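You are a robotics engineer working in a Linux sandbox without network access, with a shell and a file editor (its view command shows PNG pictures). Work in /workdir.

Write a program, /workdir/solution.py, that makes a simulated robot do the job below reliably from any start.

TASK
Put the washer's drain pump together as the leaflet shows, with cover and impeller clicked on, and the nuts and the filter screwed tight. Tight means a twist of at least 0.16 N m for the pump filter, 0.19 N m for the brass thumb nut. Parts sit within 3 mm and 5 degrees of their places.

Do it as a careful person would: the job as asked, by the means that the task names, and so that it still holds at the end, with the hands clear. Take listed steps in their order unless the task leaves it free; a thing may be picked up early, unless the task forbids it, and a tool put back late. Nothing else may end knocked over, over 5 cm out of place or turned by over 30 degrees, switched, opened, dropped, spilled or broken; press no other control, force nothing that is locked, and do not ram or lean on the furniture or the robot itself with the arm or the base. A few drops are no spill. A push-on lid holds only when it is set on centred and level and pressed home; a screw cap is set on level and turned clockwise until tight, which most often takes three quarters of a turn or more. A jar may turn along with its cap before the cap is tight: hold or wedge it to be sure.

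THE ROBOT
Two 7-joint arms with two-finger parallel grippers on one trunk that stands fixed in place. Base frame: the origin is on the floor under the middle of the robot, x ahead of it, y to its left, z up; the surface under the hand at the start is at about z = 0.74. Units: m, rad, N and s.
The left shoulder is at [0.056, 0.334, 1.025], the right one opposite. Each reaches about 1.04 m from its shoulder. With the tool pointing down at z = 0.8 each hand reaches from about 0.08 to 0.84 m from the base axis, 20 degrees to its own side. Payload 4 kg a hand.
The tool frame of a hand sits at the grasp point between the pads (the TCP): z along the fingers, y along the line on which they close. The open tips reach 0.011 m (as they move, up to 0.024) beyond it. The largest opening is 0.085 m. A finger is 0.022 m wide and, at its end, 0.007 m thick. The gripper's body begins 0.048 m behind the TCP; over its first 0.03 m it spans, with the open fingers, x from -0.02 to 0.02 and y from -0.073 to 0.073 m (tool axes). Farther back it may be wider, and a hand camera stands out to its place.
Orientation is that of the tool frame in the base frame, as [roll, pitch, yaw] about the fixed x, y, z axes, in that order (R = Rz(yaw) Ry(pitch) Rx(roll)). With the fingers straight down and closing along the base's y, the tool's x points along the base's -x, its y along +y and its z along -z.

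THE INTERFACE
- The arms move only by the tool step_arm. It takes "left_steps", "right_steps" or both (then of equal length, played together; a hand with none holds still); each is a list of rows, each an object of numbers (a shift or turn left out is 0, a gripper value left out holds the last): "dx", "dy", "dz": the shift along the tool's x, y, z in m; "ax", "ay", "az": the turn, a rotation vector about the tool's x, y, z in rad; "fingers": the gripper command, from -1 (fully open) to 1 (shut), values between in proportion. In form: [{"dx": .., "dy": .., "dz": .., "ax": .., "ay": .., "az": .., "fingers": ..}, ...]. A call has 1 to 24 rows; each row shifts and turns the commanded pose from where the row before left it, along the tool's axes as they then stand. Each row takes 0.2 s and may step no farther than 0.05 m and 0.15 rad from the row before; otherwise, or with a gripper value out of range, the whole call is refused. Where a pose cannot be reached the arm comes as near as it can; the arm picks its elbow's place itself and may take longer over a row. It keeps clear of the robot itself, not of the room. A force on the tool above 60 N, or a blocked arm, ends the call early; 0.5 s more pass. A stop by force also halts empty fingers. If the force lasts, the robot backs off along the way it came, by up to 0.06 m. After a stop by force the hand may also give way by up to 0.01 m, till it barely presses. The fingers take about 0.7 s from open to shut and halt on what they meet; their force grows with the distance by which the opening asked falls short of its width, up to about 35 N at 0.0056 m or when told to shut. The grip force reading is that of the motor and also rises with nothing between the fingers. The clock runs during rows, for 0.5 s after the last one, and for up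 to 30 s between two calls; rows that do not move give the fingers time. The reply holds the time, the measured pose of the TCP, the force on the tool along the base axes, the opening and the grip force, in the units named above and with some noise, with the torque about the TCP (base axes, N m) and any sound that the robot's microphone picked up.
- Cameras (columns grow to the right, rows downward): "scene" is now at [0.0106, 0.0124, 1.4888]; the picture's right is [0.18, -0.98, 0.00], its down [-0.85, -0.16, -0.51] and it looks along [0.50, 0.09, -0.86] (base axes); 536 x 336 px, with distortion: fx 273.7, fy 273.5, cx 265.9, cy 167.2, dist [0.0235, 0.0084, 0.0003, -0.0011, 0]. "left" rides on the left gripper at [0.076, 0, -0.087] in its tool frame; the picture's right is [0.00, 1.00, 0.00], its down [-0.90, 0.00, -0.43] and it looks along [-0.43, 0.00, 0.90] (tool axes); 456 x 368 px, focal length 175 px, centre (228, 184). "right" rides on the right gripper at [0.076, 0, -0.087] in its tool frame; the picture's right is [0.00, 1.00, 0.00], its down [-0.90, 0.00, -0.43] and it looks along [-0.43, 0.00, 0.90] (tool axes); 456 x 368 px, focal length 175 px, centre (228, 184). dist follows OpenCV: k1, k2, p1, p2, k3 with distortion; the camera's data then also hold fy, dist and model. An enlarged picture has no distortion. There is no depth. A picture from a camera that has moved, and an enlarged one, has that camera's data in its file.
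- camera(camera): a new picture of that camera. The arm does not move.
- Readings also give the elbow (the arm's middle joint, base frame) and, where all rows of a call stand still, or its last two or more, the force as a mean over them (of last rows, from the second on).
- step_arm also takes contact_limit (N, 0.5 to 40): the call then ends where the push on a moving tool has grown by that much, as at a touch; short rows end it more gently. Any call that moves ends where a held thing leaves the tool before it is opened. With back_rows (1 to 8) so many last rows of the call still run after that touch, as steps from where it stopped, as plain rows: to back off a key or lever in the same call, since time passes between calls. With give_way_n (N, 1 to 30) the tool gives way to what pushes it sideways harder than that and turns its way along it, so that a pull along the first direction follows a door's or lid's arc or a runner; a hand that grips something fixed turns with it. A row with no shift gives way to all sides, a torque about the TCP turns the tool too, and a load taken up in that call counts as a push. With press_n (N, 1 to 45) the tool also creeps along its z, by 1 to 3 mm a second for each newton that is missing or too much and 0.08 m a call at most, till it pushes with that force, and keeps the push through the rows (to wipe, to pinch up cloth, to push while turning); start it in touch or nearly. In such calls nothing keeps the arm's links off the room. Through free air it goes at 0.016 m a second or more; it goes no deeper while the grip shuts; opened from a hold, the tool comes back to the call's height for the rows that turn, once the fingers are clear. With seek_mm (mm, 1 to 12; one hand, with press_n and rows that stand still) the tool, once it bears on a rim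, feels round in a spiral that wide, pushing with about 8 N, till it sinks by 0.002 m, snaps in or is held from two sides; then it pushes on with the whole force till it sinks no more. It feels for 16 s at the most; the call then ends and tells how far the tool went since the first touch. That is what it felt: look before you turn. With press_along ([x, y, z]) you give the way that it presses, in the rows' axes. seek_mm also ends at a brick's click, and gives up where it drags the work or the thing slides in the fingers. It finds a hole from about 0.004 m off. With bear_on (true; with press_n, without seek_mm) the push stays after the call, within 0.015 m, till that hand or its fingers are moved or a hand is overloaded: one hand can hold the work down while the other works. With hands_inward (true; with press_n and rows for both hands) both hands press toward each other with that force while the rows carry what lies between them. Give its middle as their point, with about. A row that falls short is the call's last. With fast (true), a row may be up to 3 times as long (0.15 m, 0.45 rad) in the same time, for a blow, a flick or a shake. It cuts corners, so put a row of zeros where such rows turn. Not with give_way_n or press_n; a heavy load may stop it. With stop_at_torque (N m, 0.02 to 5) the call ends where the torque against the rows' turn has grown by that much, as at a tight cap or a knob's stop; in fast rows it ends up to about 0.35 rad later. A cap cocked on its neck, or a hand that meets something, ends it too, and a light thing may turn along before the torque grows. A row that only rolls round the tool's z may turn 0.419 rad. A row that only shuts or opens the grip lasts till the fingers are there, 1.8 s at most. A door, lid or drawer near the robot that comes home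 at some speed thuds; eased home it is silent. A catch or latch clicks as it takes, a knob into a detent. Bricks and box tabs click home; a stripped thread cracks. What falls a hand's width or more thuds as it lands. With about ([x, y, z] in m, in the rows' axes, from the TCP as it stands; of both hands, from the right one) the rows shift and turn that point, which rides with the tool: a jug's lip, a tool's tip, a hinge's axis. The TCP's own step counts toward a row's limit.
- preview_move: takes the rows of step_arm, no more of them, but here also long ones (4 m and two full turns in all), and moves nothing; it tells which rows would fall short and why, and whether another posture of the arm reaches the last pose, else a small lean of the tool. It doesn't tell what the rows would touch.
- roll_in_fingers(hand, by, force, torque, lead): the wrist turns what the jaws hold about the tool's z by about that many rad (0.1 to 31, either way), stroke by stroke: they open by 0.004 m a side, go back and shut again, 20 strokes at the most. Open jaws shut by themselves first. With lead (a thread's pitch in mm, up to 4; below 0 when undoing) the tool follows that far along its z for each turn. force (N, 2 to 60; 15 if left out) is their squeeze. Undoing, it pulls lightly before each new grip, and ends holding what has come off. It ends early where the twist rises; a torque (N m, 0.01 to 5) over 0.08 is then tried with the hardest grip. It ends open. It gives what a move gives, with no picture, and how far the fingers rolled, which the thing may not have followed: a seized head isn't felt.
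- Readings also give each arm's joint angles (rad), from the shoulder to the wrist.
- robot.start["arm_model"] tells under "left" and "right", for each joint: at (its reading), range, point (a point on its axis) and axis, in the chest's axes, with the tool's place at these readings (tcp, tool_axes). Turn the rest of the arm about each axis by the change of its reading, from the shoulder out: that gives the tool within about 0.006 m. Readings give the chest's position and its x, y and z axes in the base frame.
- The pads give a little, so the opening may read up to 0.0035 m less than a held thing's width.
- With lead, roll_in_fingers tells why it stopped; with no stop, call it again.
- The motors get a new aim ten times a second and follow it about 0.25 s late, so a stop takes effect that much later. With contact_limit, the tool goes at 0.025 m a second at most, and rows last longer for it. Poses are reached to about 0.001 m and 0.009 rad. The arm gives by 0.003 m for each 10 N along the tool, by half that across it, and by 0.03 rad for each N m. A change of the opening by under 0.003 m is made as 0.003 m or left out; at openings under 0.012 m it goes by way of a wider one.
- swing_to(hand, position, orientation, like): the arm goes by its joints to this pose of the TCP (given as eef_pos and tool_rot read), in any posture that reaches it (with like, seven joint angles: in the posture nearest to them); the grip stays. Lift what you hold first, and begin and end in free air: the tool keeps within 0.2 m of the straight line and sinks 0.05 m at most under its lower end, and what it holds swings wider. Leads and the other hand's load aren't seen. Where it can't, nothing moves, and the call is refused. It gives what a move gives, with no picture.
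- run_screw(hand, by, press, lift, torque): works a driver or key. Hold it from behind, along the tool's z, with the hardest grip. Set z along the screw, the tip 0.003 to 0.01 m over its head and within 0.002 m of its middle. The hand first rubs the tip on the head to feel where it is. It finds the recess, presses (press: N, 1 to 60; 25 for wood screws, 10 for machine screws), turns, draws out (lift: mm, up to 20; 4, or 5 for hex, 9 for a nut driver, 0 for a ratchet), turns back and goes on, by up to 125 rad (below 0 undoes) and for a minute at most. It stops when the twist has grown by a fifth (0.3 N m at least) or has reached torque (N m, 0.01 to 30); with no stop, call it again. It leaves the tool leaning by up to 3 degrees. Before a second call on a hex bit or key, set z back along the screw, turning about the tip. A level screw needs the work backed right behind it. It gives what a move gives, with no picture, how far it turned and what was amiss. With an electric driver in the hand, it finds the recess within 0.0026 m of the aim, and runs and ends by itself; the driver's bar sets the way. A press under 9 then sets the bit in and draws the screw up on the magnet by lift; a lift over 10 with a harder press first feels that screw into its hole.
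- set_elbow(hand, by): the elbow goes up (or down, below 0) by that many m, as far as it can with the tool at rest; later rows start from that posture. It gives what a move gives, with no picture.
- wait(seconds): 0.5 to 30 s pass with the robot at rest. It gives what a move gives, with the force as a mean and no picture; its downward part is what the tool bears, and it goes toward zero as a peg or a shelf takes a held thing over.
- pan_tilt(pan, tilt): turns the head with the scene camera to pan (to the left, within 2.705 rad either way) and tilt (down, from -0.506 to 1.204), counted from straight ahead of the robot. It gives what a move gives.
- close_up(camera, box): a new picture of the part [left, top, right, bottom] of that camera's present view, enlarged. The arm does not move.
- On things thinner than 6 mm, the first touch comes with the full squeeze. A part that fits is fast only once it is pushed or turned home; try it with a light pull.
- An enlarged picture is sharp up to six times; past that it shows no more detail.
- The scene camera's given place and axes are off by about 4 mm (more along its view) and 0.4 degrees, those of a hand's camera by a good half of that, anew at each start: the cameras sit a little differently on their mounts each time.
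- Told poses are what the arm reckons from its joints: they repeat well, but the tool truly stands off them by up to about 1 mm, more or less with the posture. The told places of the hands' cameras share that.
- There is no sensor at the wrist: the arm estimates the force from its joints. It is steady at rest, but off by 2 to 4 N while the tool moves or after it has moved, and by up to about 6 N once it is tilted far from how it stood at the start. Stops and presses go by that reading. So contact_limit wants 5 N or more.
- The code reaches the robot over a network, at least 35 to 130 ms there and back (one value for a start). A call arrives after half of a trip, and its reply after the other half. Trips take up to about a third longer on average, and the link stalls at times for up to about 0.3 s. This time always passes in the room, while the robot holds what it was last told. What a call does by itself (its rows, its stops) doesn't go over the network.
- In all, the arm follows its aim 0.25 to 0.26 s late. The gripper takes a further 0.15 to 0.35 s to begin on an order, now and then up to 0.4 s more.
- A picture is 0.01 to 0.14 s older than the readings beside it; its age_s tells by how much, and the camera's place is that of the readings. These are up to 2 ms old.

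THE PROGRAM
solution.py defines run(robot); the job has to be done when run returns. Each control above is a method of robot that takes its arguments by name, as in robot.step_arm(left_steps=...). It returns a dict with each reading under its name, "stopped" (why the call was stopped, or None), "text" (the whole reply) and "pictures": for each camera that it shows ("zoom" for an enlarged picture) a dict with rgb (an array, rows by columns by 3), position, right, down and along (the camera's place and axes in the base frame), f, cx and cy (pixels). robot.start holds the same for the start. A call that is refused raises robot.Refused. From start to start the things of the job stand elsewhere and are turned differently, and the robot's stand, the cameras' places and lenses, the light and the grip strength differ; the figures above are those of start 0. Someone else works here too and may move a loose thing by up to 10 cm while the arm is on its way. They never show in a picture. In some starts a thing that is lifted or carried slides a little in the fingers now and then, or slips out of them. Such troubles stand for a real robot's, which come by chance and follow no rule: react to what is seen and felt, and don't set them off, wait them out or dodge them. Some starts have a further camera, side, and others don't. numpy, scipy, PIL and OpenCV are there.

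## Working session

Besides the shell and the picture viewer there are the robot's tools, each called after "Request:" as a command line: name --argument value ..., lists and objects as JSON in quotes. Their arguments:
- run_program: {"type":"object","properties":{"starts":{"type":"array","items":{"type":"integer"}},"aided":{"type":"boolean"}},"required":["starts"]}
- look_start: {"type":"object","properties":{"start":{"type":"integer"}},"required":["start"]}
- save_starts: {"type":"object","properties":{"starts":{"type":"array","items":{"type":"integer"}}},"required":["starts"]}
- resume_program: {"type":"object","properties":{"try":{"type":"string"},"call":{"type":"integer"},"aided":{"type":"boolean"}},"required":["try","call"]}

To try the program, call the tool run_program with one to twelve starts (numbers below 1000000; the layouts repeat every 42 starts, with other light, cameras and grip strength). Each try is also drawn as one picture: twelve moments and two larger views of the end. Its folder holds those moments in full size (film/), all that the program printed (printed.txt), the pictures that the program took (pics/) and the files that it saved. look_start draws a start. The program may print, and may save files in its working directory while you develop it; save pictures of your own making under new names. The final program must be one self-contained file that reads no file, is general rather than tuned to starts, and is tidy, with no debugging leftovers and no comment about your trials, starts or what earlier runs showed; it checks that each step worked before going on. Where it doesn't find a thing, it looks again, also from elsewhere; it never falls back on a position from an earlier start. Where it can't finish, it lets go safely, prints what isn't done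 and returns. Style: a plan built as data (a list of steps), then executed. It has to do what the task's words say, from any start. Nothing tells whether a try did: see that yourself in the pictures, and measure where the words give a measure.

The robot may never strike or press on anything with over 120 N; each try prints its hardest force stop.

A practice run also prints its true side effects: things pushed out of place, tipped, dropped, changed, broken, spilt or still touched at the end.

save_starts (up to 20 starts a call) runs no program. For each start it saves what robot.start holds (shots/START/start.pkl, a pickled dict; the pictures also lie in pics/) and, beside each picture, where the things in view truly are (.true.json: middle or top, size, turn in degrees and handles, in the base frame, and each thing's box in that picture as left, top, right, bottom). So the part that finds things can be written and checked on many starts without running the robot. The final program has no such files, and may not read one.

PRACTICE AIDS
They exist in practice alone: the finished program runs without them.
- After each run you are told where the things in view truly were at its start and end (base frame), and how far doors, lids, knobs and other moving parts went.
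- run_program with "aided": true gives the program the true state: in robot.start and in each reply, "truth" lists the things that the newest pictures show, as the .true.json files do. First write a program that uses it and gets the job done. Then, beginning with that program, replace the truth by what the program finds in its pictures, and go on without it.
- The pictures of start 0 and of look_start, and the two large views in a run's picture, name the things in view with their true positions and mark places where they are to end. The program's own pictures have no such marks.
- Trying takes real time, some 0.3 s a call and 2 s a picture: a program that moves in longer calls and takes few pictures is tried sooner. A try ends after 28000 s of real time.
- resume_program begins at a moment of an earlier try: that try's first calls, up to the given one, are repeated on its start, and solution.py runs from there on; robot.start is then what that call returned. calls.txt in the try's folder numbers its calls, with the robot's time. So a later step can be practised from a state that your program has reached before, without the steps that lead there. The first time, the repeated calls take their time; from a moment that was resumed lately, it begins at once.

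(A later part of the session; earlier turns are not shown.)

```bash
cd /workdir/runs
grep -n -B9 -A3 ">> Once" 033_start26/log.txt | head -60 | cut -c1-250; grep -n "guide" 033_start21/log.txt | cut -c1-200
```

```text
113-#160 t252 step_ l n1  p[574.7 150.3 151.2] h-11 f[-1.4 -0.7  0.6] tz-0.140 g20.0/0 j[ 0.1 -0.   1.1 -0.1] 
114-#161 t255 step_ l n13  p[654.3 197.  128.6] h65 f[-1.3 -0.5  0.3] tz0.090 g20.0/0 j[ 0.3 -0.4  1.3 -1. ] 
115-   fit22 rotor share 0.82 at [646.1 181.7  40.5] rot [-8.  10.9 59.9] moved [-0.2 -0.7 -0.2] take [81, 31, 57, 30] 0.2s
116-#163 t256 step_ l n1  p[651.6 194.5 128.6] h64 f[-1.   0.9  1.2] tz0.130 g20.0/0 j[ 0.3 -0.4  1.3 -1. ] 
117-#164 t258 step_ l n6 {'contact_limit': 8} p[651.8 194.9 105.6] h64 f[-1.3  2.2  2.4] tz0.090 g20.0/0 j[ 0.3 -0.5  1.2 -1. ] 
118-#165 t259 step_ l n1  p[651.8 194.9 105.7] h64 f[-1.9  1.6  2.3] tz0.090 g20.0/0 j[ 0.3 -0.5  1.2 -1. ] 
119-#166 t260 step_ l n1  p[652.9 194.1 105.9] h64 f[ 1.2 -1.1  1.3] tz0.100 g5.6/40 j[ 0.3 -0.5  1.2 -1. ] 
120-#167 t262 step_ l n3  p[653.4 193.7 106.1] h66 f[1.6 1.5 1. ] tz0.210 g5.6/40 j[ 0.3 -0.4  1.3 -1.1] stops so far: 1 | stopped in row 3 (left hand): the arm was blocked (hand on something outside)
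121-#168 t263 step_ l n3  p[654.1 193.3 106.2] h66 f[1.6 0.8 0.7] tz0.160 g5.6/40 j[ 0.3 -0.4  1.4 -1.1] stops so far: 2 | stopped in row 3 (left hand): the arm was blocked (hand on something outside)
122:>> Once more, as the left hand was stopped: stopped in row 3 (left hand): the arm was blocked (hand on something outside); the commanded pose is now the measured one.
123-#169 t264 step_ l n1  p[653.1 193.5 107.5] h67 f[0.2 1.  0.7] tz0.040 g17.2/0 j[ 0.3 -0.4  1.4 -1.1] stops so far: 2
124-#170 t265 step_ l n1  p[652.1 193.4 128.2] h67 f[ 0.  -0.3 -0.6] tz0.040 g17.2/0 j[ 0.3 -0.4  1.4 -1.1] stops so far: 2
125-#171 t268 step_ l n9  p[400.2 301.  262.6] h67 f[-1.2  1.   0.4] tz0.140 g17.2/0 j[ 0.4 -0.2  1.3 -1. ] stops so far: 2
--
176-#249 t407 step_ l n10  p[648.2 185.5 127.6] h45 f[-1.5  0.   0.3] tz0.000 g20.4/0 j[ 0.2 -0.1  1.2 -0.9] stops so far: 2
177-   fit31 rotor share 0.51 at [647.1 185.4  37.5] rot [ 0.  -0.   0.1] moved [-0.2 -0.8 -0.1] take [51, 47, 26] 0.2s
178-#251 t408 step_ l n1  p[647.1 185.3 128. ] h45 f[-0.8  0.5  0.3] tz0.010 g20.4/0 j[ 0.2 -0.1  1.2 -0.9] stops so far: 2
179-#252 t409 step_ l n1  p[647.2 185.1 127. ] h45 f[-1.   1.1 -0.3] tz-0.020 g20.4/0 j[ 0.2 -0.1  1.2 -0.9] stops so far: 2
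180-#253 t411 step_ l n7 {'contact_limit': 8} p[646.7 185.4 102.2] h45 f[-1.2  1.7 -0.2] tz-0.030 g20.4/0 j[ 0.2 -0.1  1.1 -0.9] stops so far: 2
181-#254 t412 step_ l n1  p[646.6 185.4 102.3] h45 f[-1.3  1.6 -0.1] tz-0.050 g20.4/0 j[ 0.2 -0.1  1.1 -0.9] stops so far: 2
182-#255 t413 step_ l n1  p[647.2 184.7 102.6] h45 f[ 0.9 -0.1 -0.5] tz-0.120 g5.2/40 j[ 0.2 -0.1  1.1 -0.9] stops so far: 2
183-#256 t417 step_ l n13  p[645.4 185.8 103. ] h-14 f[0.4 2.2 0.9] tz0.010 g6.4/39 j[-0.   0.2  1.3 -0.1] stops so far: 3 | stopped in row 13 (left hand): the arm was blocked (hand on something outside)
184-#257 t418 step_ l n3  p[645.9 186.1 103.5] h-14 f[ 3.4  1.3 -0.5] tz-0.270 g6.0/40 j[-0.   0.1  1.4 -0.1] stops so far: 4 | stopped in row 3 (left hand): the arm was blocked (hand on something outside)
185:>> Once more, as the left hand was stopped: stopped in row 3 (left hand): the arm was blocked (hand on something outside); the commanded pose is now the measured one.
186-#258 t419 step_ l n1  p[644.8 185.9 104.5] h-14 f[-0.9 -0.8 -1. ] tz-0.290 g18.1/0 j[-0.   0.1  1.4 -0.1] stops so far: 4
187-#259 t420 step_ l n1  p[644.  185.  129.5] h-14 f[-1.4  0.6  0.1] tz-0.040 g18.1/0 j[-0.   0.1  1.4 -0.1] stops so far: 4
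188-#260 t423 step_ l n9  p[399.1 298.1 261.8] h-14 f[-0.6  0.2  0.7] tz0.000 g18.1/0 j[-0.   0.2  1.3 -0. ] stops so far: 4
--
233-#331 t534 step_ l n1  p[573.9 150.3 150.9] h-11 f[-0.5  0.3  1.1] tz-0.160 g19.6/0 j[-0.1  0.1  1.1 -0.2] stops so far: 4
234-#332 t537 step_ l n14  p[653.5 197.3 129.8] h68 f[0.  0.5 0.2] tz0.100 g19.6/0 j[ 0.2 -0.3  1.3 -1.2] stops so far: 4
235-   fit39 rotor share 0.76 at [646.6 182.4  41.3] rot [-8.5 10.3 60. ] moved [ 0.1 -0.  -0.3] take [76, 49, 45] 0.2s
236-#334 t538 step_ l n1  p[651.9 195.8 129.9] h68 f[-2.2  1.6  1.7] tz0.040 g19.6/0 j[ 0.2 -0.3  1.3 -1.2] stops so far: 4
237-#335 t540 step_ l n6 {'contact_limit': 8} p[651.9 196.  106. ] h68 f[-2.2  0.1  1.4] tz0.320 g19.6/0 j[ 0.2 -0.3  1.2 -1.1] stops so far: 4
238-#336 t541 step_ l n1  p[652.  196.  106.4] h68 f[-2.1  0.   1.4] tz0.320 g19.6/0 j[ 0.2 -0.3  1.2 -1.1] stops so far: 4
239-#337 t542 step_ l n1  p[652.7 195.6 106.4] h68 f[ 0.5 -2.5  2.1] tz0.260 g5.6/40 j[ 0.2 -0.3  1.2 -1.1] stops so far: 4
240-#338 t544 step_ l n3  p[653.3 195.3 106.5] h69 f[ 1.5  0.  -2.2] tz0.280 g5.6/40 j[ 0.2 -0.3  1.3 -1.2] stops so far: 5 | stopped in row 3 (left hand): the arm was blocked (hand on something outside)
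241-#339 t545 step_ l n3  p[653.9 195.2 106.6] h70 f[ 2.3  1.  -1. ] tz0.220 g5.6/40 j[ 0.2 -0.3  1.3 -1.2] stops so far: 6 | stopped in row 3 (left hand): the arm was blocked (hand on something outside)
242:>> Once more, as the left hand was stopped: stopped in row 3 (left hand): the arm was blocked (hand on something outside); the commanded pose is now the measured one.
243-#340 t546 step_ l n1  p[653.  194.9 107.8] h70 f[1.1 2.8 0.2] tz0.090 g17.2/0 j[ 0.2 -0.3  1.3 -1.2] stops so far: 6
244-#341 t547 step_ l n1  p[652.3 195.1 128.8] h70 f[-0.8  1.3  0.1] tz0.080 g17.2/0 j[ 0.2 -0.3  1.4 -1.2] stops so far: 6
245-#342 t550 step_ l n9  p[400.5 301.2 262.3] h70 f[-0.3  0.3  0.2] tz-0.200 g17.2/0 j[ 0.2 -0.2  1.3 -1.1] stops so far: 6
--
290-#413 t666 step_ l n1  p[573.8 150.3 151.5] h-11 f[-1.5  0.7  0.3] tz0.130 g20.0/0 j[-0.1  0.1  1.1 -0.2] stops so far: 6
291-#414 t669 step_ l n14  p[654.2 197.4 129.6] h67 f[-0.5  0.9 -0.2] tz0.000 g20.0/0 j[ 0.2 -0.3  1.3 -1.1] stops so far: 6
292-   fit47 rotor share 0.73 at [646.8 182.3  41.2] rot [-8.7 10.4 59.9] moved [ 0.3  0.1 -0.2] take [73, 59, 52, 30] 0.2s
293-#416 t670 step_ l n1  p[651.1 196.  129.1] h67 f[ 0.2  1.9 -0.5] tz-0.110 g20.0/0 j[ 0.2 -0.3  1.3 -1.1] stops so far: 6
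294-#417 t672 step_ l n6 {'contact_limit': 8} p[650.9 196.3 105.7] h67 f[-0.5  1.2 -0.1] tz0.170 g20.0/0 j[ 0.2 -0.3  1.2 -1.1] stops so far: 6
295-#418 t673 step_ l n1  p[651.1 196.3 106.2] h67 f[-0.4  1.2  0. ] tz0.160 g20.0/0 j[ 0.2 -0.3  1.2 -1.1] stops so far: 6
296-#419 t674 step_ l n1  p[653.  195.6 106.3] h67 f[4.6 0.8 0.8] tz0.110 g5.6/40 j[ 0.2 -0.3  1.2 -1.1] stops so far: 6
297-#420 t676 step_ l n3  p[653.6 195.1 106.4] h68 f[ 0.8  1.3 -0.2] tz0.230 g5.6/40 j[ 0.2 -0.3  1.3 -1.2] stops so far: 7 | stopped in row 3 (left hand): the arm was blocked (hand on something outside)
298-#421 t677 step_ l n3  p[654.  194.8 106.5] h69 f[2.8 0.1 0.8] tz0.180 g5.6/40 j[ 0.2 -0.3  1.3 -1.2] stops so far: 8 | stopped in row 3 (left hand): the arm was blocked (hand on something outside)
299:>> Once more, as the left hand was stopped: stopped in row 3 (left hand): the arm was blocked (hand on something outside); the commanded pose is now the measured one.
300-#422 t678 step_ l n1  p[653.2 194.8 107.7] h69 f[0.4 1.7 0.7] tz-0.030 g17.2/0 j[ 0.2 -0.3  1.4 -1.2] stops so far: 8
301-#423 t679 step_ l n1  p[652.5 195.  127.7] h69 f[-0.7  1.5  0.2] tz0.050 g17.2/0 j[ 0.2 -0.3  1.4 -1.2] stops so far: 8
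302-#424 t682 step_ l n9  p[399.9 300.9 262.6] h69 f[ 0.7  1.9 -0.2] tz-0.050 g17.2/0 j[ 0.2 -0.2  1.3 -1. ] stops so far: 8
--
335-#477 t742 step_ l n1  p[299.7 262.3 221.6] h-0 f[-0.4  1.7 -1.7] tz0.070 g85.3/0 j[-0.1 -0.   1.  -0.3] stops so far: 8
336-#480 t746 step_ r n11  p[ 300.1 -259.8  219.9] h0 f[ 0.9 -2.1  0. ] tz0.040 g85.3/0 j[-0.2 -0.   1.  -0.3] stops so far: 8
337-#481 t747 step_ r n1  p[ 300.1 -259.8  220. ] h0 f[ 0.9 -2.1  0. ] tz0.020 g85.3/0 j[-0.2 -0.   1.  -0.3] stops so far: 8
338-#484 t750 step_ l n1  p[300.  262.2 221.5] h-0 f[-1.1  0.5 -2. ] tz0.110 g85.3/0 j[-0.1 -0.   1.  -0.3] stops so far: 8
10:   fit5 guide share 0.77 at [707.2  77.3   0.4] rot [-0.1 -0.   0. ] moved [-0.4  0.8  0.4] recognise [76] 0.1s
92:   choose shaft guide tilt 0 of 144 left 17@13 slant 0 -> 0 goal tilt 0 0s
95:   fit19 guide share 0.91 at [702.4  75.2  -0.5] rot [-0. -0. -0.] moved [ 0.3  1.  -1. ] take [90] 0.1s
103:   fit21 guide share 0.74 at [600.5 119.7  88.7] rot [ -0.   -0.1 105. ] moved [-1.3 -0.6  0.1] aim [74, 75, 74, 75, 74] 0.3s
104:   aim shaft guide true-prior no truth true-fit no truth
110:   fit22 guide share 0.65 at [604.1 119.2  59.9] rot [  0.1  -0.  105. ] moved [ 2.  -0.6  6.3] inspect [54, 51, 55, 64, 54] 0.3s
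111:   inspect shaft guide 6.3 [ 2.  -0.6]
```

```bash
cd /workdir/runs; grep -n "choose\|fallen\|>> " 033_start23/log.txt | cut -c1-200 | tail -50
```

```text
22:   choose coil cover tilt 0 of 3 left 49@14 slant 0 -> 0 goal tilt 0 0s
51:   choose magnet rotor tilt 0 of 324 left 6@48 slant 0 -> 0 goal tilt 0 0s
73:   choose shaft guide tilt 0 of 324 left 17@13 slant 0 -> 0 goal tilt 0 0s
93:   choose impeller tilt 0 of 54 left 27@9 slant 0 -> 0 goal tilt 0 0s
121:   choose seal ring tilt 0 of 108 left 8@6 slant 6 -> 6 goal tilt 0 0s
167:   choose pump housing tilt 0 of 11 right 56@65 slant 6 -> 6 goal tilt 0 0s
177:>> Once more, as the right hand was stopped: stopped in row 4 (right hand): the held thing left the tool; the commanded pose is now the measured one.
220:   fallen42 housing share 0.81 spot [772. -70.] x1 at [784.9 -51.   72.1] tilt 180 true-fit no truth 105s
222:   choose brass thumb nut tilt 0 of 1513 right 24.6@9 slant 0 -> 0 goal tilt 0 0s
234:>> Once more, as the right hand was stopped: stopped in row 7 (right hand): the held thing left the tool; the commanded pose is now the measured one.
276:   fallen48 housing share 0.80 spot [772. -70.] x1 at [785.  -51.1  71.8] tilt 180 true-fit no truth 103s
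278:   choose brass thumb nut tilt 0 of 1490 right 24.6@9 slant 0 -> 0 goal tilt 0 0s
288:>> Once more, as the right hand was stopped: stopped in row 4 (right hand): the held thing left the tool; the commanded pose is now the measured one.
334:   fallen58 housing share 0.80 spot [770. -70.] x1 at [784.8 -51.2  71.8] tilt 180 true-fit no truth 92s
336:   choose brass thumb nut tilt 0 of 1167 right 24.6@9 slant 0 -> 0 goal tilt 0 0s
349:   choose pump housing tilt 180 of 0 None 0s
350:   choose pump housing tilt 180 of 0 None 0s
351:   choose pump housing tilt 180 of 0 None 0s
352:   choose pump housing tilt 180 of 0 None 0s
353:   choose pump housing tilt 180 of 0 None 0s
354:   choose pump housing tilt 180 of 0 None 0s
355:   choose pump housing tilt 180 of 0 None 0s
356:   choose pump housing tilt 180 of 0 None 0s
357:   choose pump housing tilt 180 of 0 None 0s
358:   choose pump housing tilt 180 of 0 None 0s
359:   choose pump housing tilt 180 of 0 None 0s
360:>> Once more, as no hand reaches the pump housing.
402:   fallen64 housing share 0.78 spot [774. -70.] x1 at [785.  -51.1  71.9] tilt 180 true-fit no truth 91s
404:   choose brass thumb nut tilt 0 of 1947 right 24.6@9 slant 0 -> 0 goal tilt 0 0s
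415:>> Once more, as the right hand was stopped: stopped in row 11 (right hand): the held thing left the tool; the commanded pose is now the measured one.
458:   fallen71 housing share 0.81 spot [776. -70.] x1 at [784.9 -50.9  71.8] tilt 180 true-fit no truth 89s
460:   choose pump filter tilt 79 of 369 right 57.8@49.2 slant 0 -> 0 goal tilt 79 0s
478:   fallen73 filter share 0.86 spot [415.4 -59.5] x1 at [419.2 -83.7  18.7] tilt 79 true-fit no truth 24s
479:   choose pump housing tilt 180 of 0 None 0s
480:   choose pump housing tilt 180 of 0 None 0s
481:   choose pump housing tilt 180 of 0 None 0s
482:   choose pump housing tilt 180 of 0 None 0s
483:   choose pump housing tilt 180 of 0 None 0s
484:   choose pump housing tilt 180 of 0 None 0s
485:   choose pump housing tilt 180 of 0 None 0s
486:   choose pump housing tilt 180 of 0 None 0s
487:   choose pump housing tilt 180 of 0 None 0s
488:   choose pump housing tilt 180 of 0 None 0s
489:   choose pump housing tilt 180 of 0 None 0s
490:>> Once more, as no hand reaches the pump housing.
497:>> Stopped, as the pump housing could not be fitted. Not done: pump housing, brass thumb nut, brass thumb nut, pump filter.
```

```bash
cd /workdir; ls dev; wc -l dev/*.py; ls runs | tail -30
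```

```text
_state.py
bench.py
build.sh
debug.py
e1.py
e2.py
e3.py
e4.py
e5.py
e6.py
ed.py
explib.py
hand.py
head.py
job.py
meas.py
mont.py
off.py
offb.py
res.sh
shapes.py
sight.py
stats.py
vis.py
x1.py
x2.py
x3.py
x4.py
x5.py
     1 dev/_state.py
   174 dev/bench.py
   110 dev/debug.py
    13 dev/e1.py
    26 dev/e2.py
    31 dev/e3.py
    35 dev/e4.py
    24 dev/e5.py
    16 dev/e6.py
     7 dev/ed.py
    59 dev/explib.py
   190 dev/hand.py
    11 dev/head.py
   589 dev/job.py
   115 dev/meas.py
    13 dev/mont.py
    38 dev/off.py
    10 dev/offb.py
   138 dev/shapes.py
   156 dev/sight.py
    10 dev/stats.py
   307 dev/vis.py
    20 dev/x1.py
    19 dev/x2.py
    34 dev/x3.py
    31 dev/x4.py
    26 dev/x5.py
  2203 total
030_start12
030_start17
030_start18
030_start19
030_start2
030_start4
030_start7
031_start17
032_start10
032_start11
032_start12
032_start17
032_start18
032_start19
032_start3
032_start5
032_start7
032_start8
033_start20
033_start21
033_start22
033_start23
033_start24
033_start25
033_start26
033_start27
033_start28
033_start29
033_start30
033_start31
```

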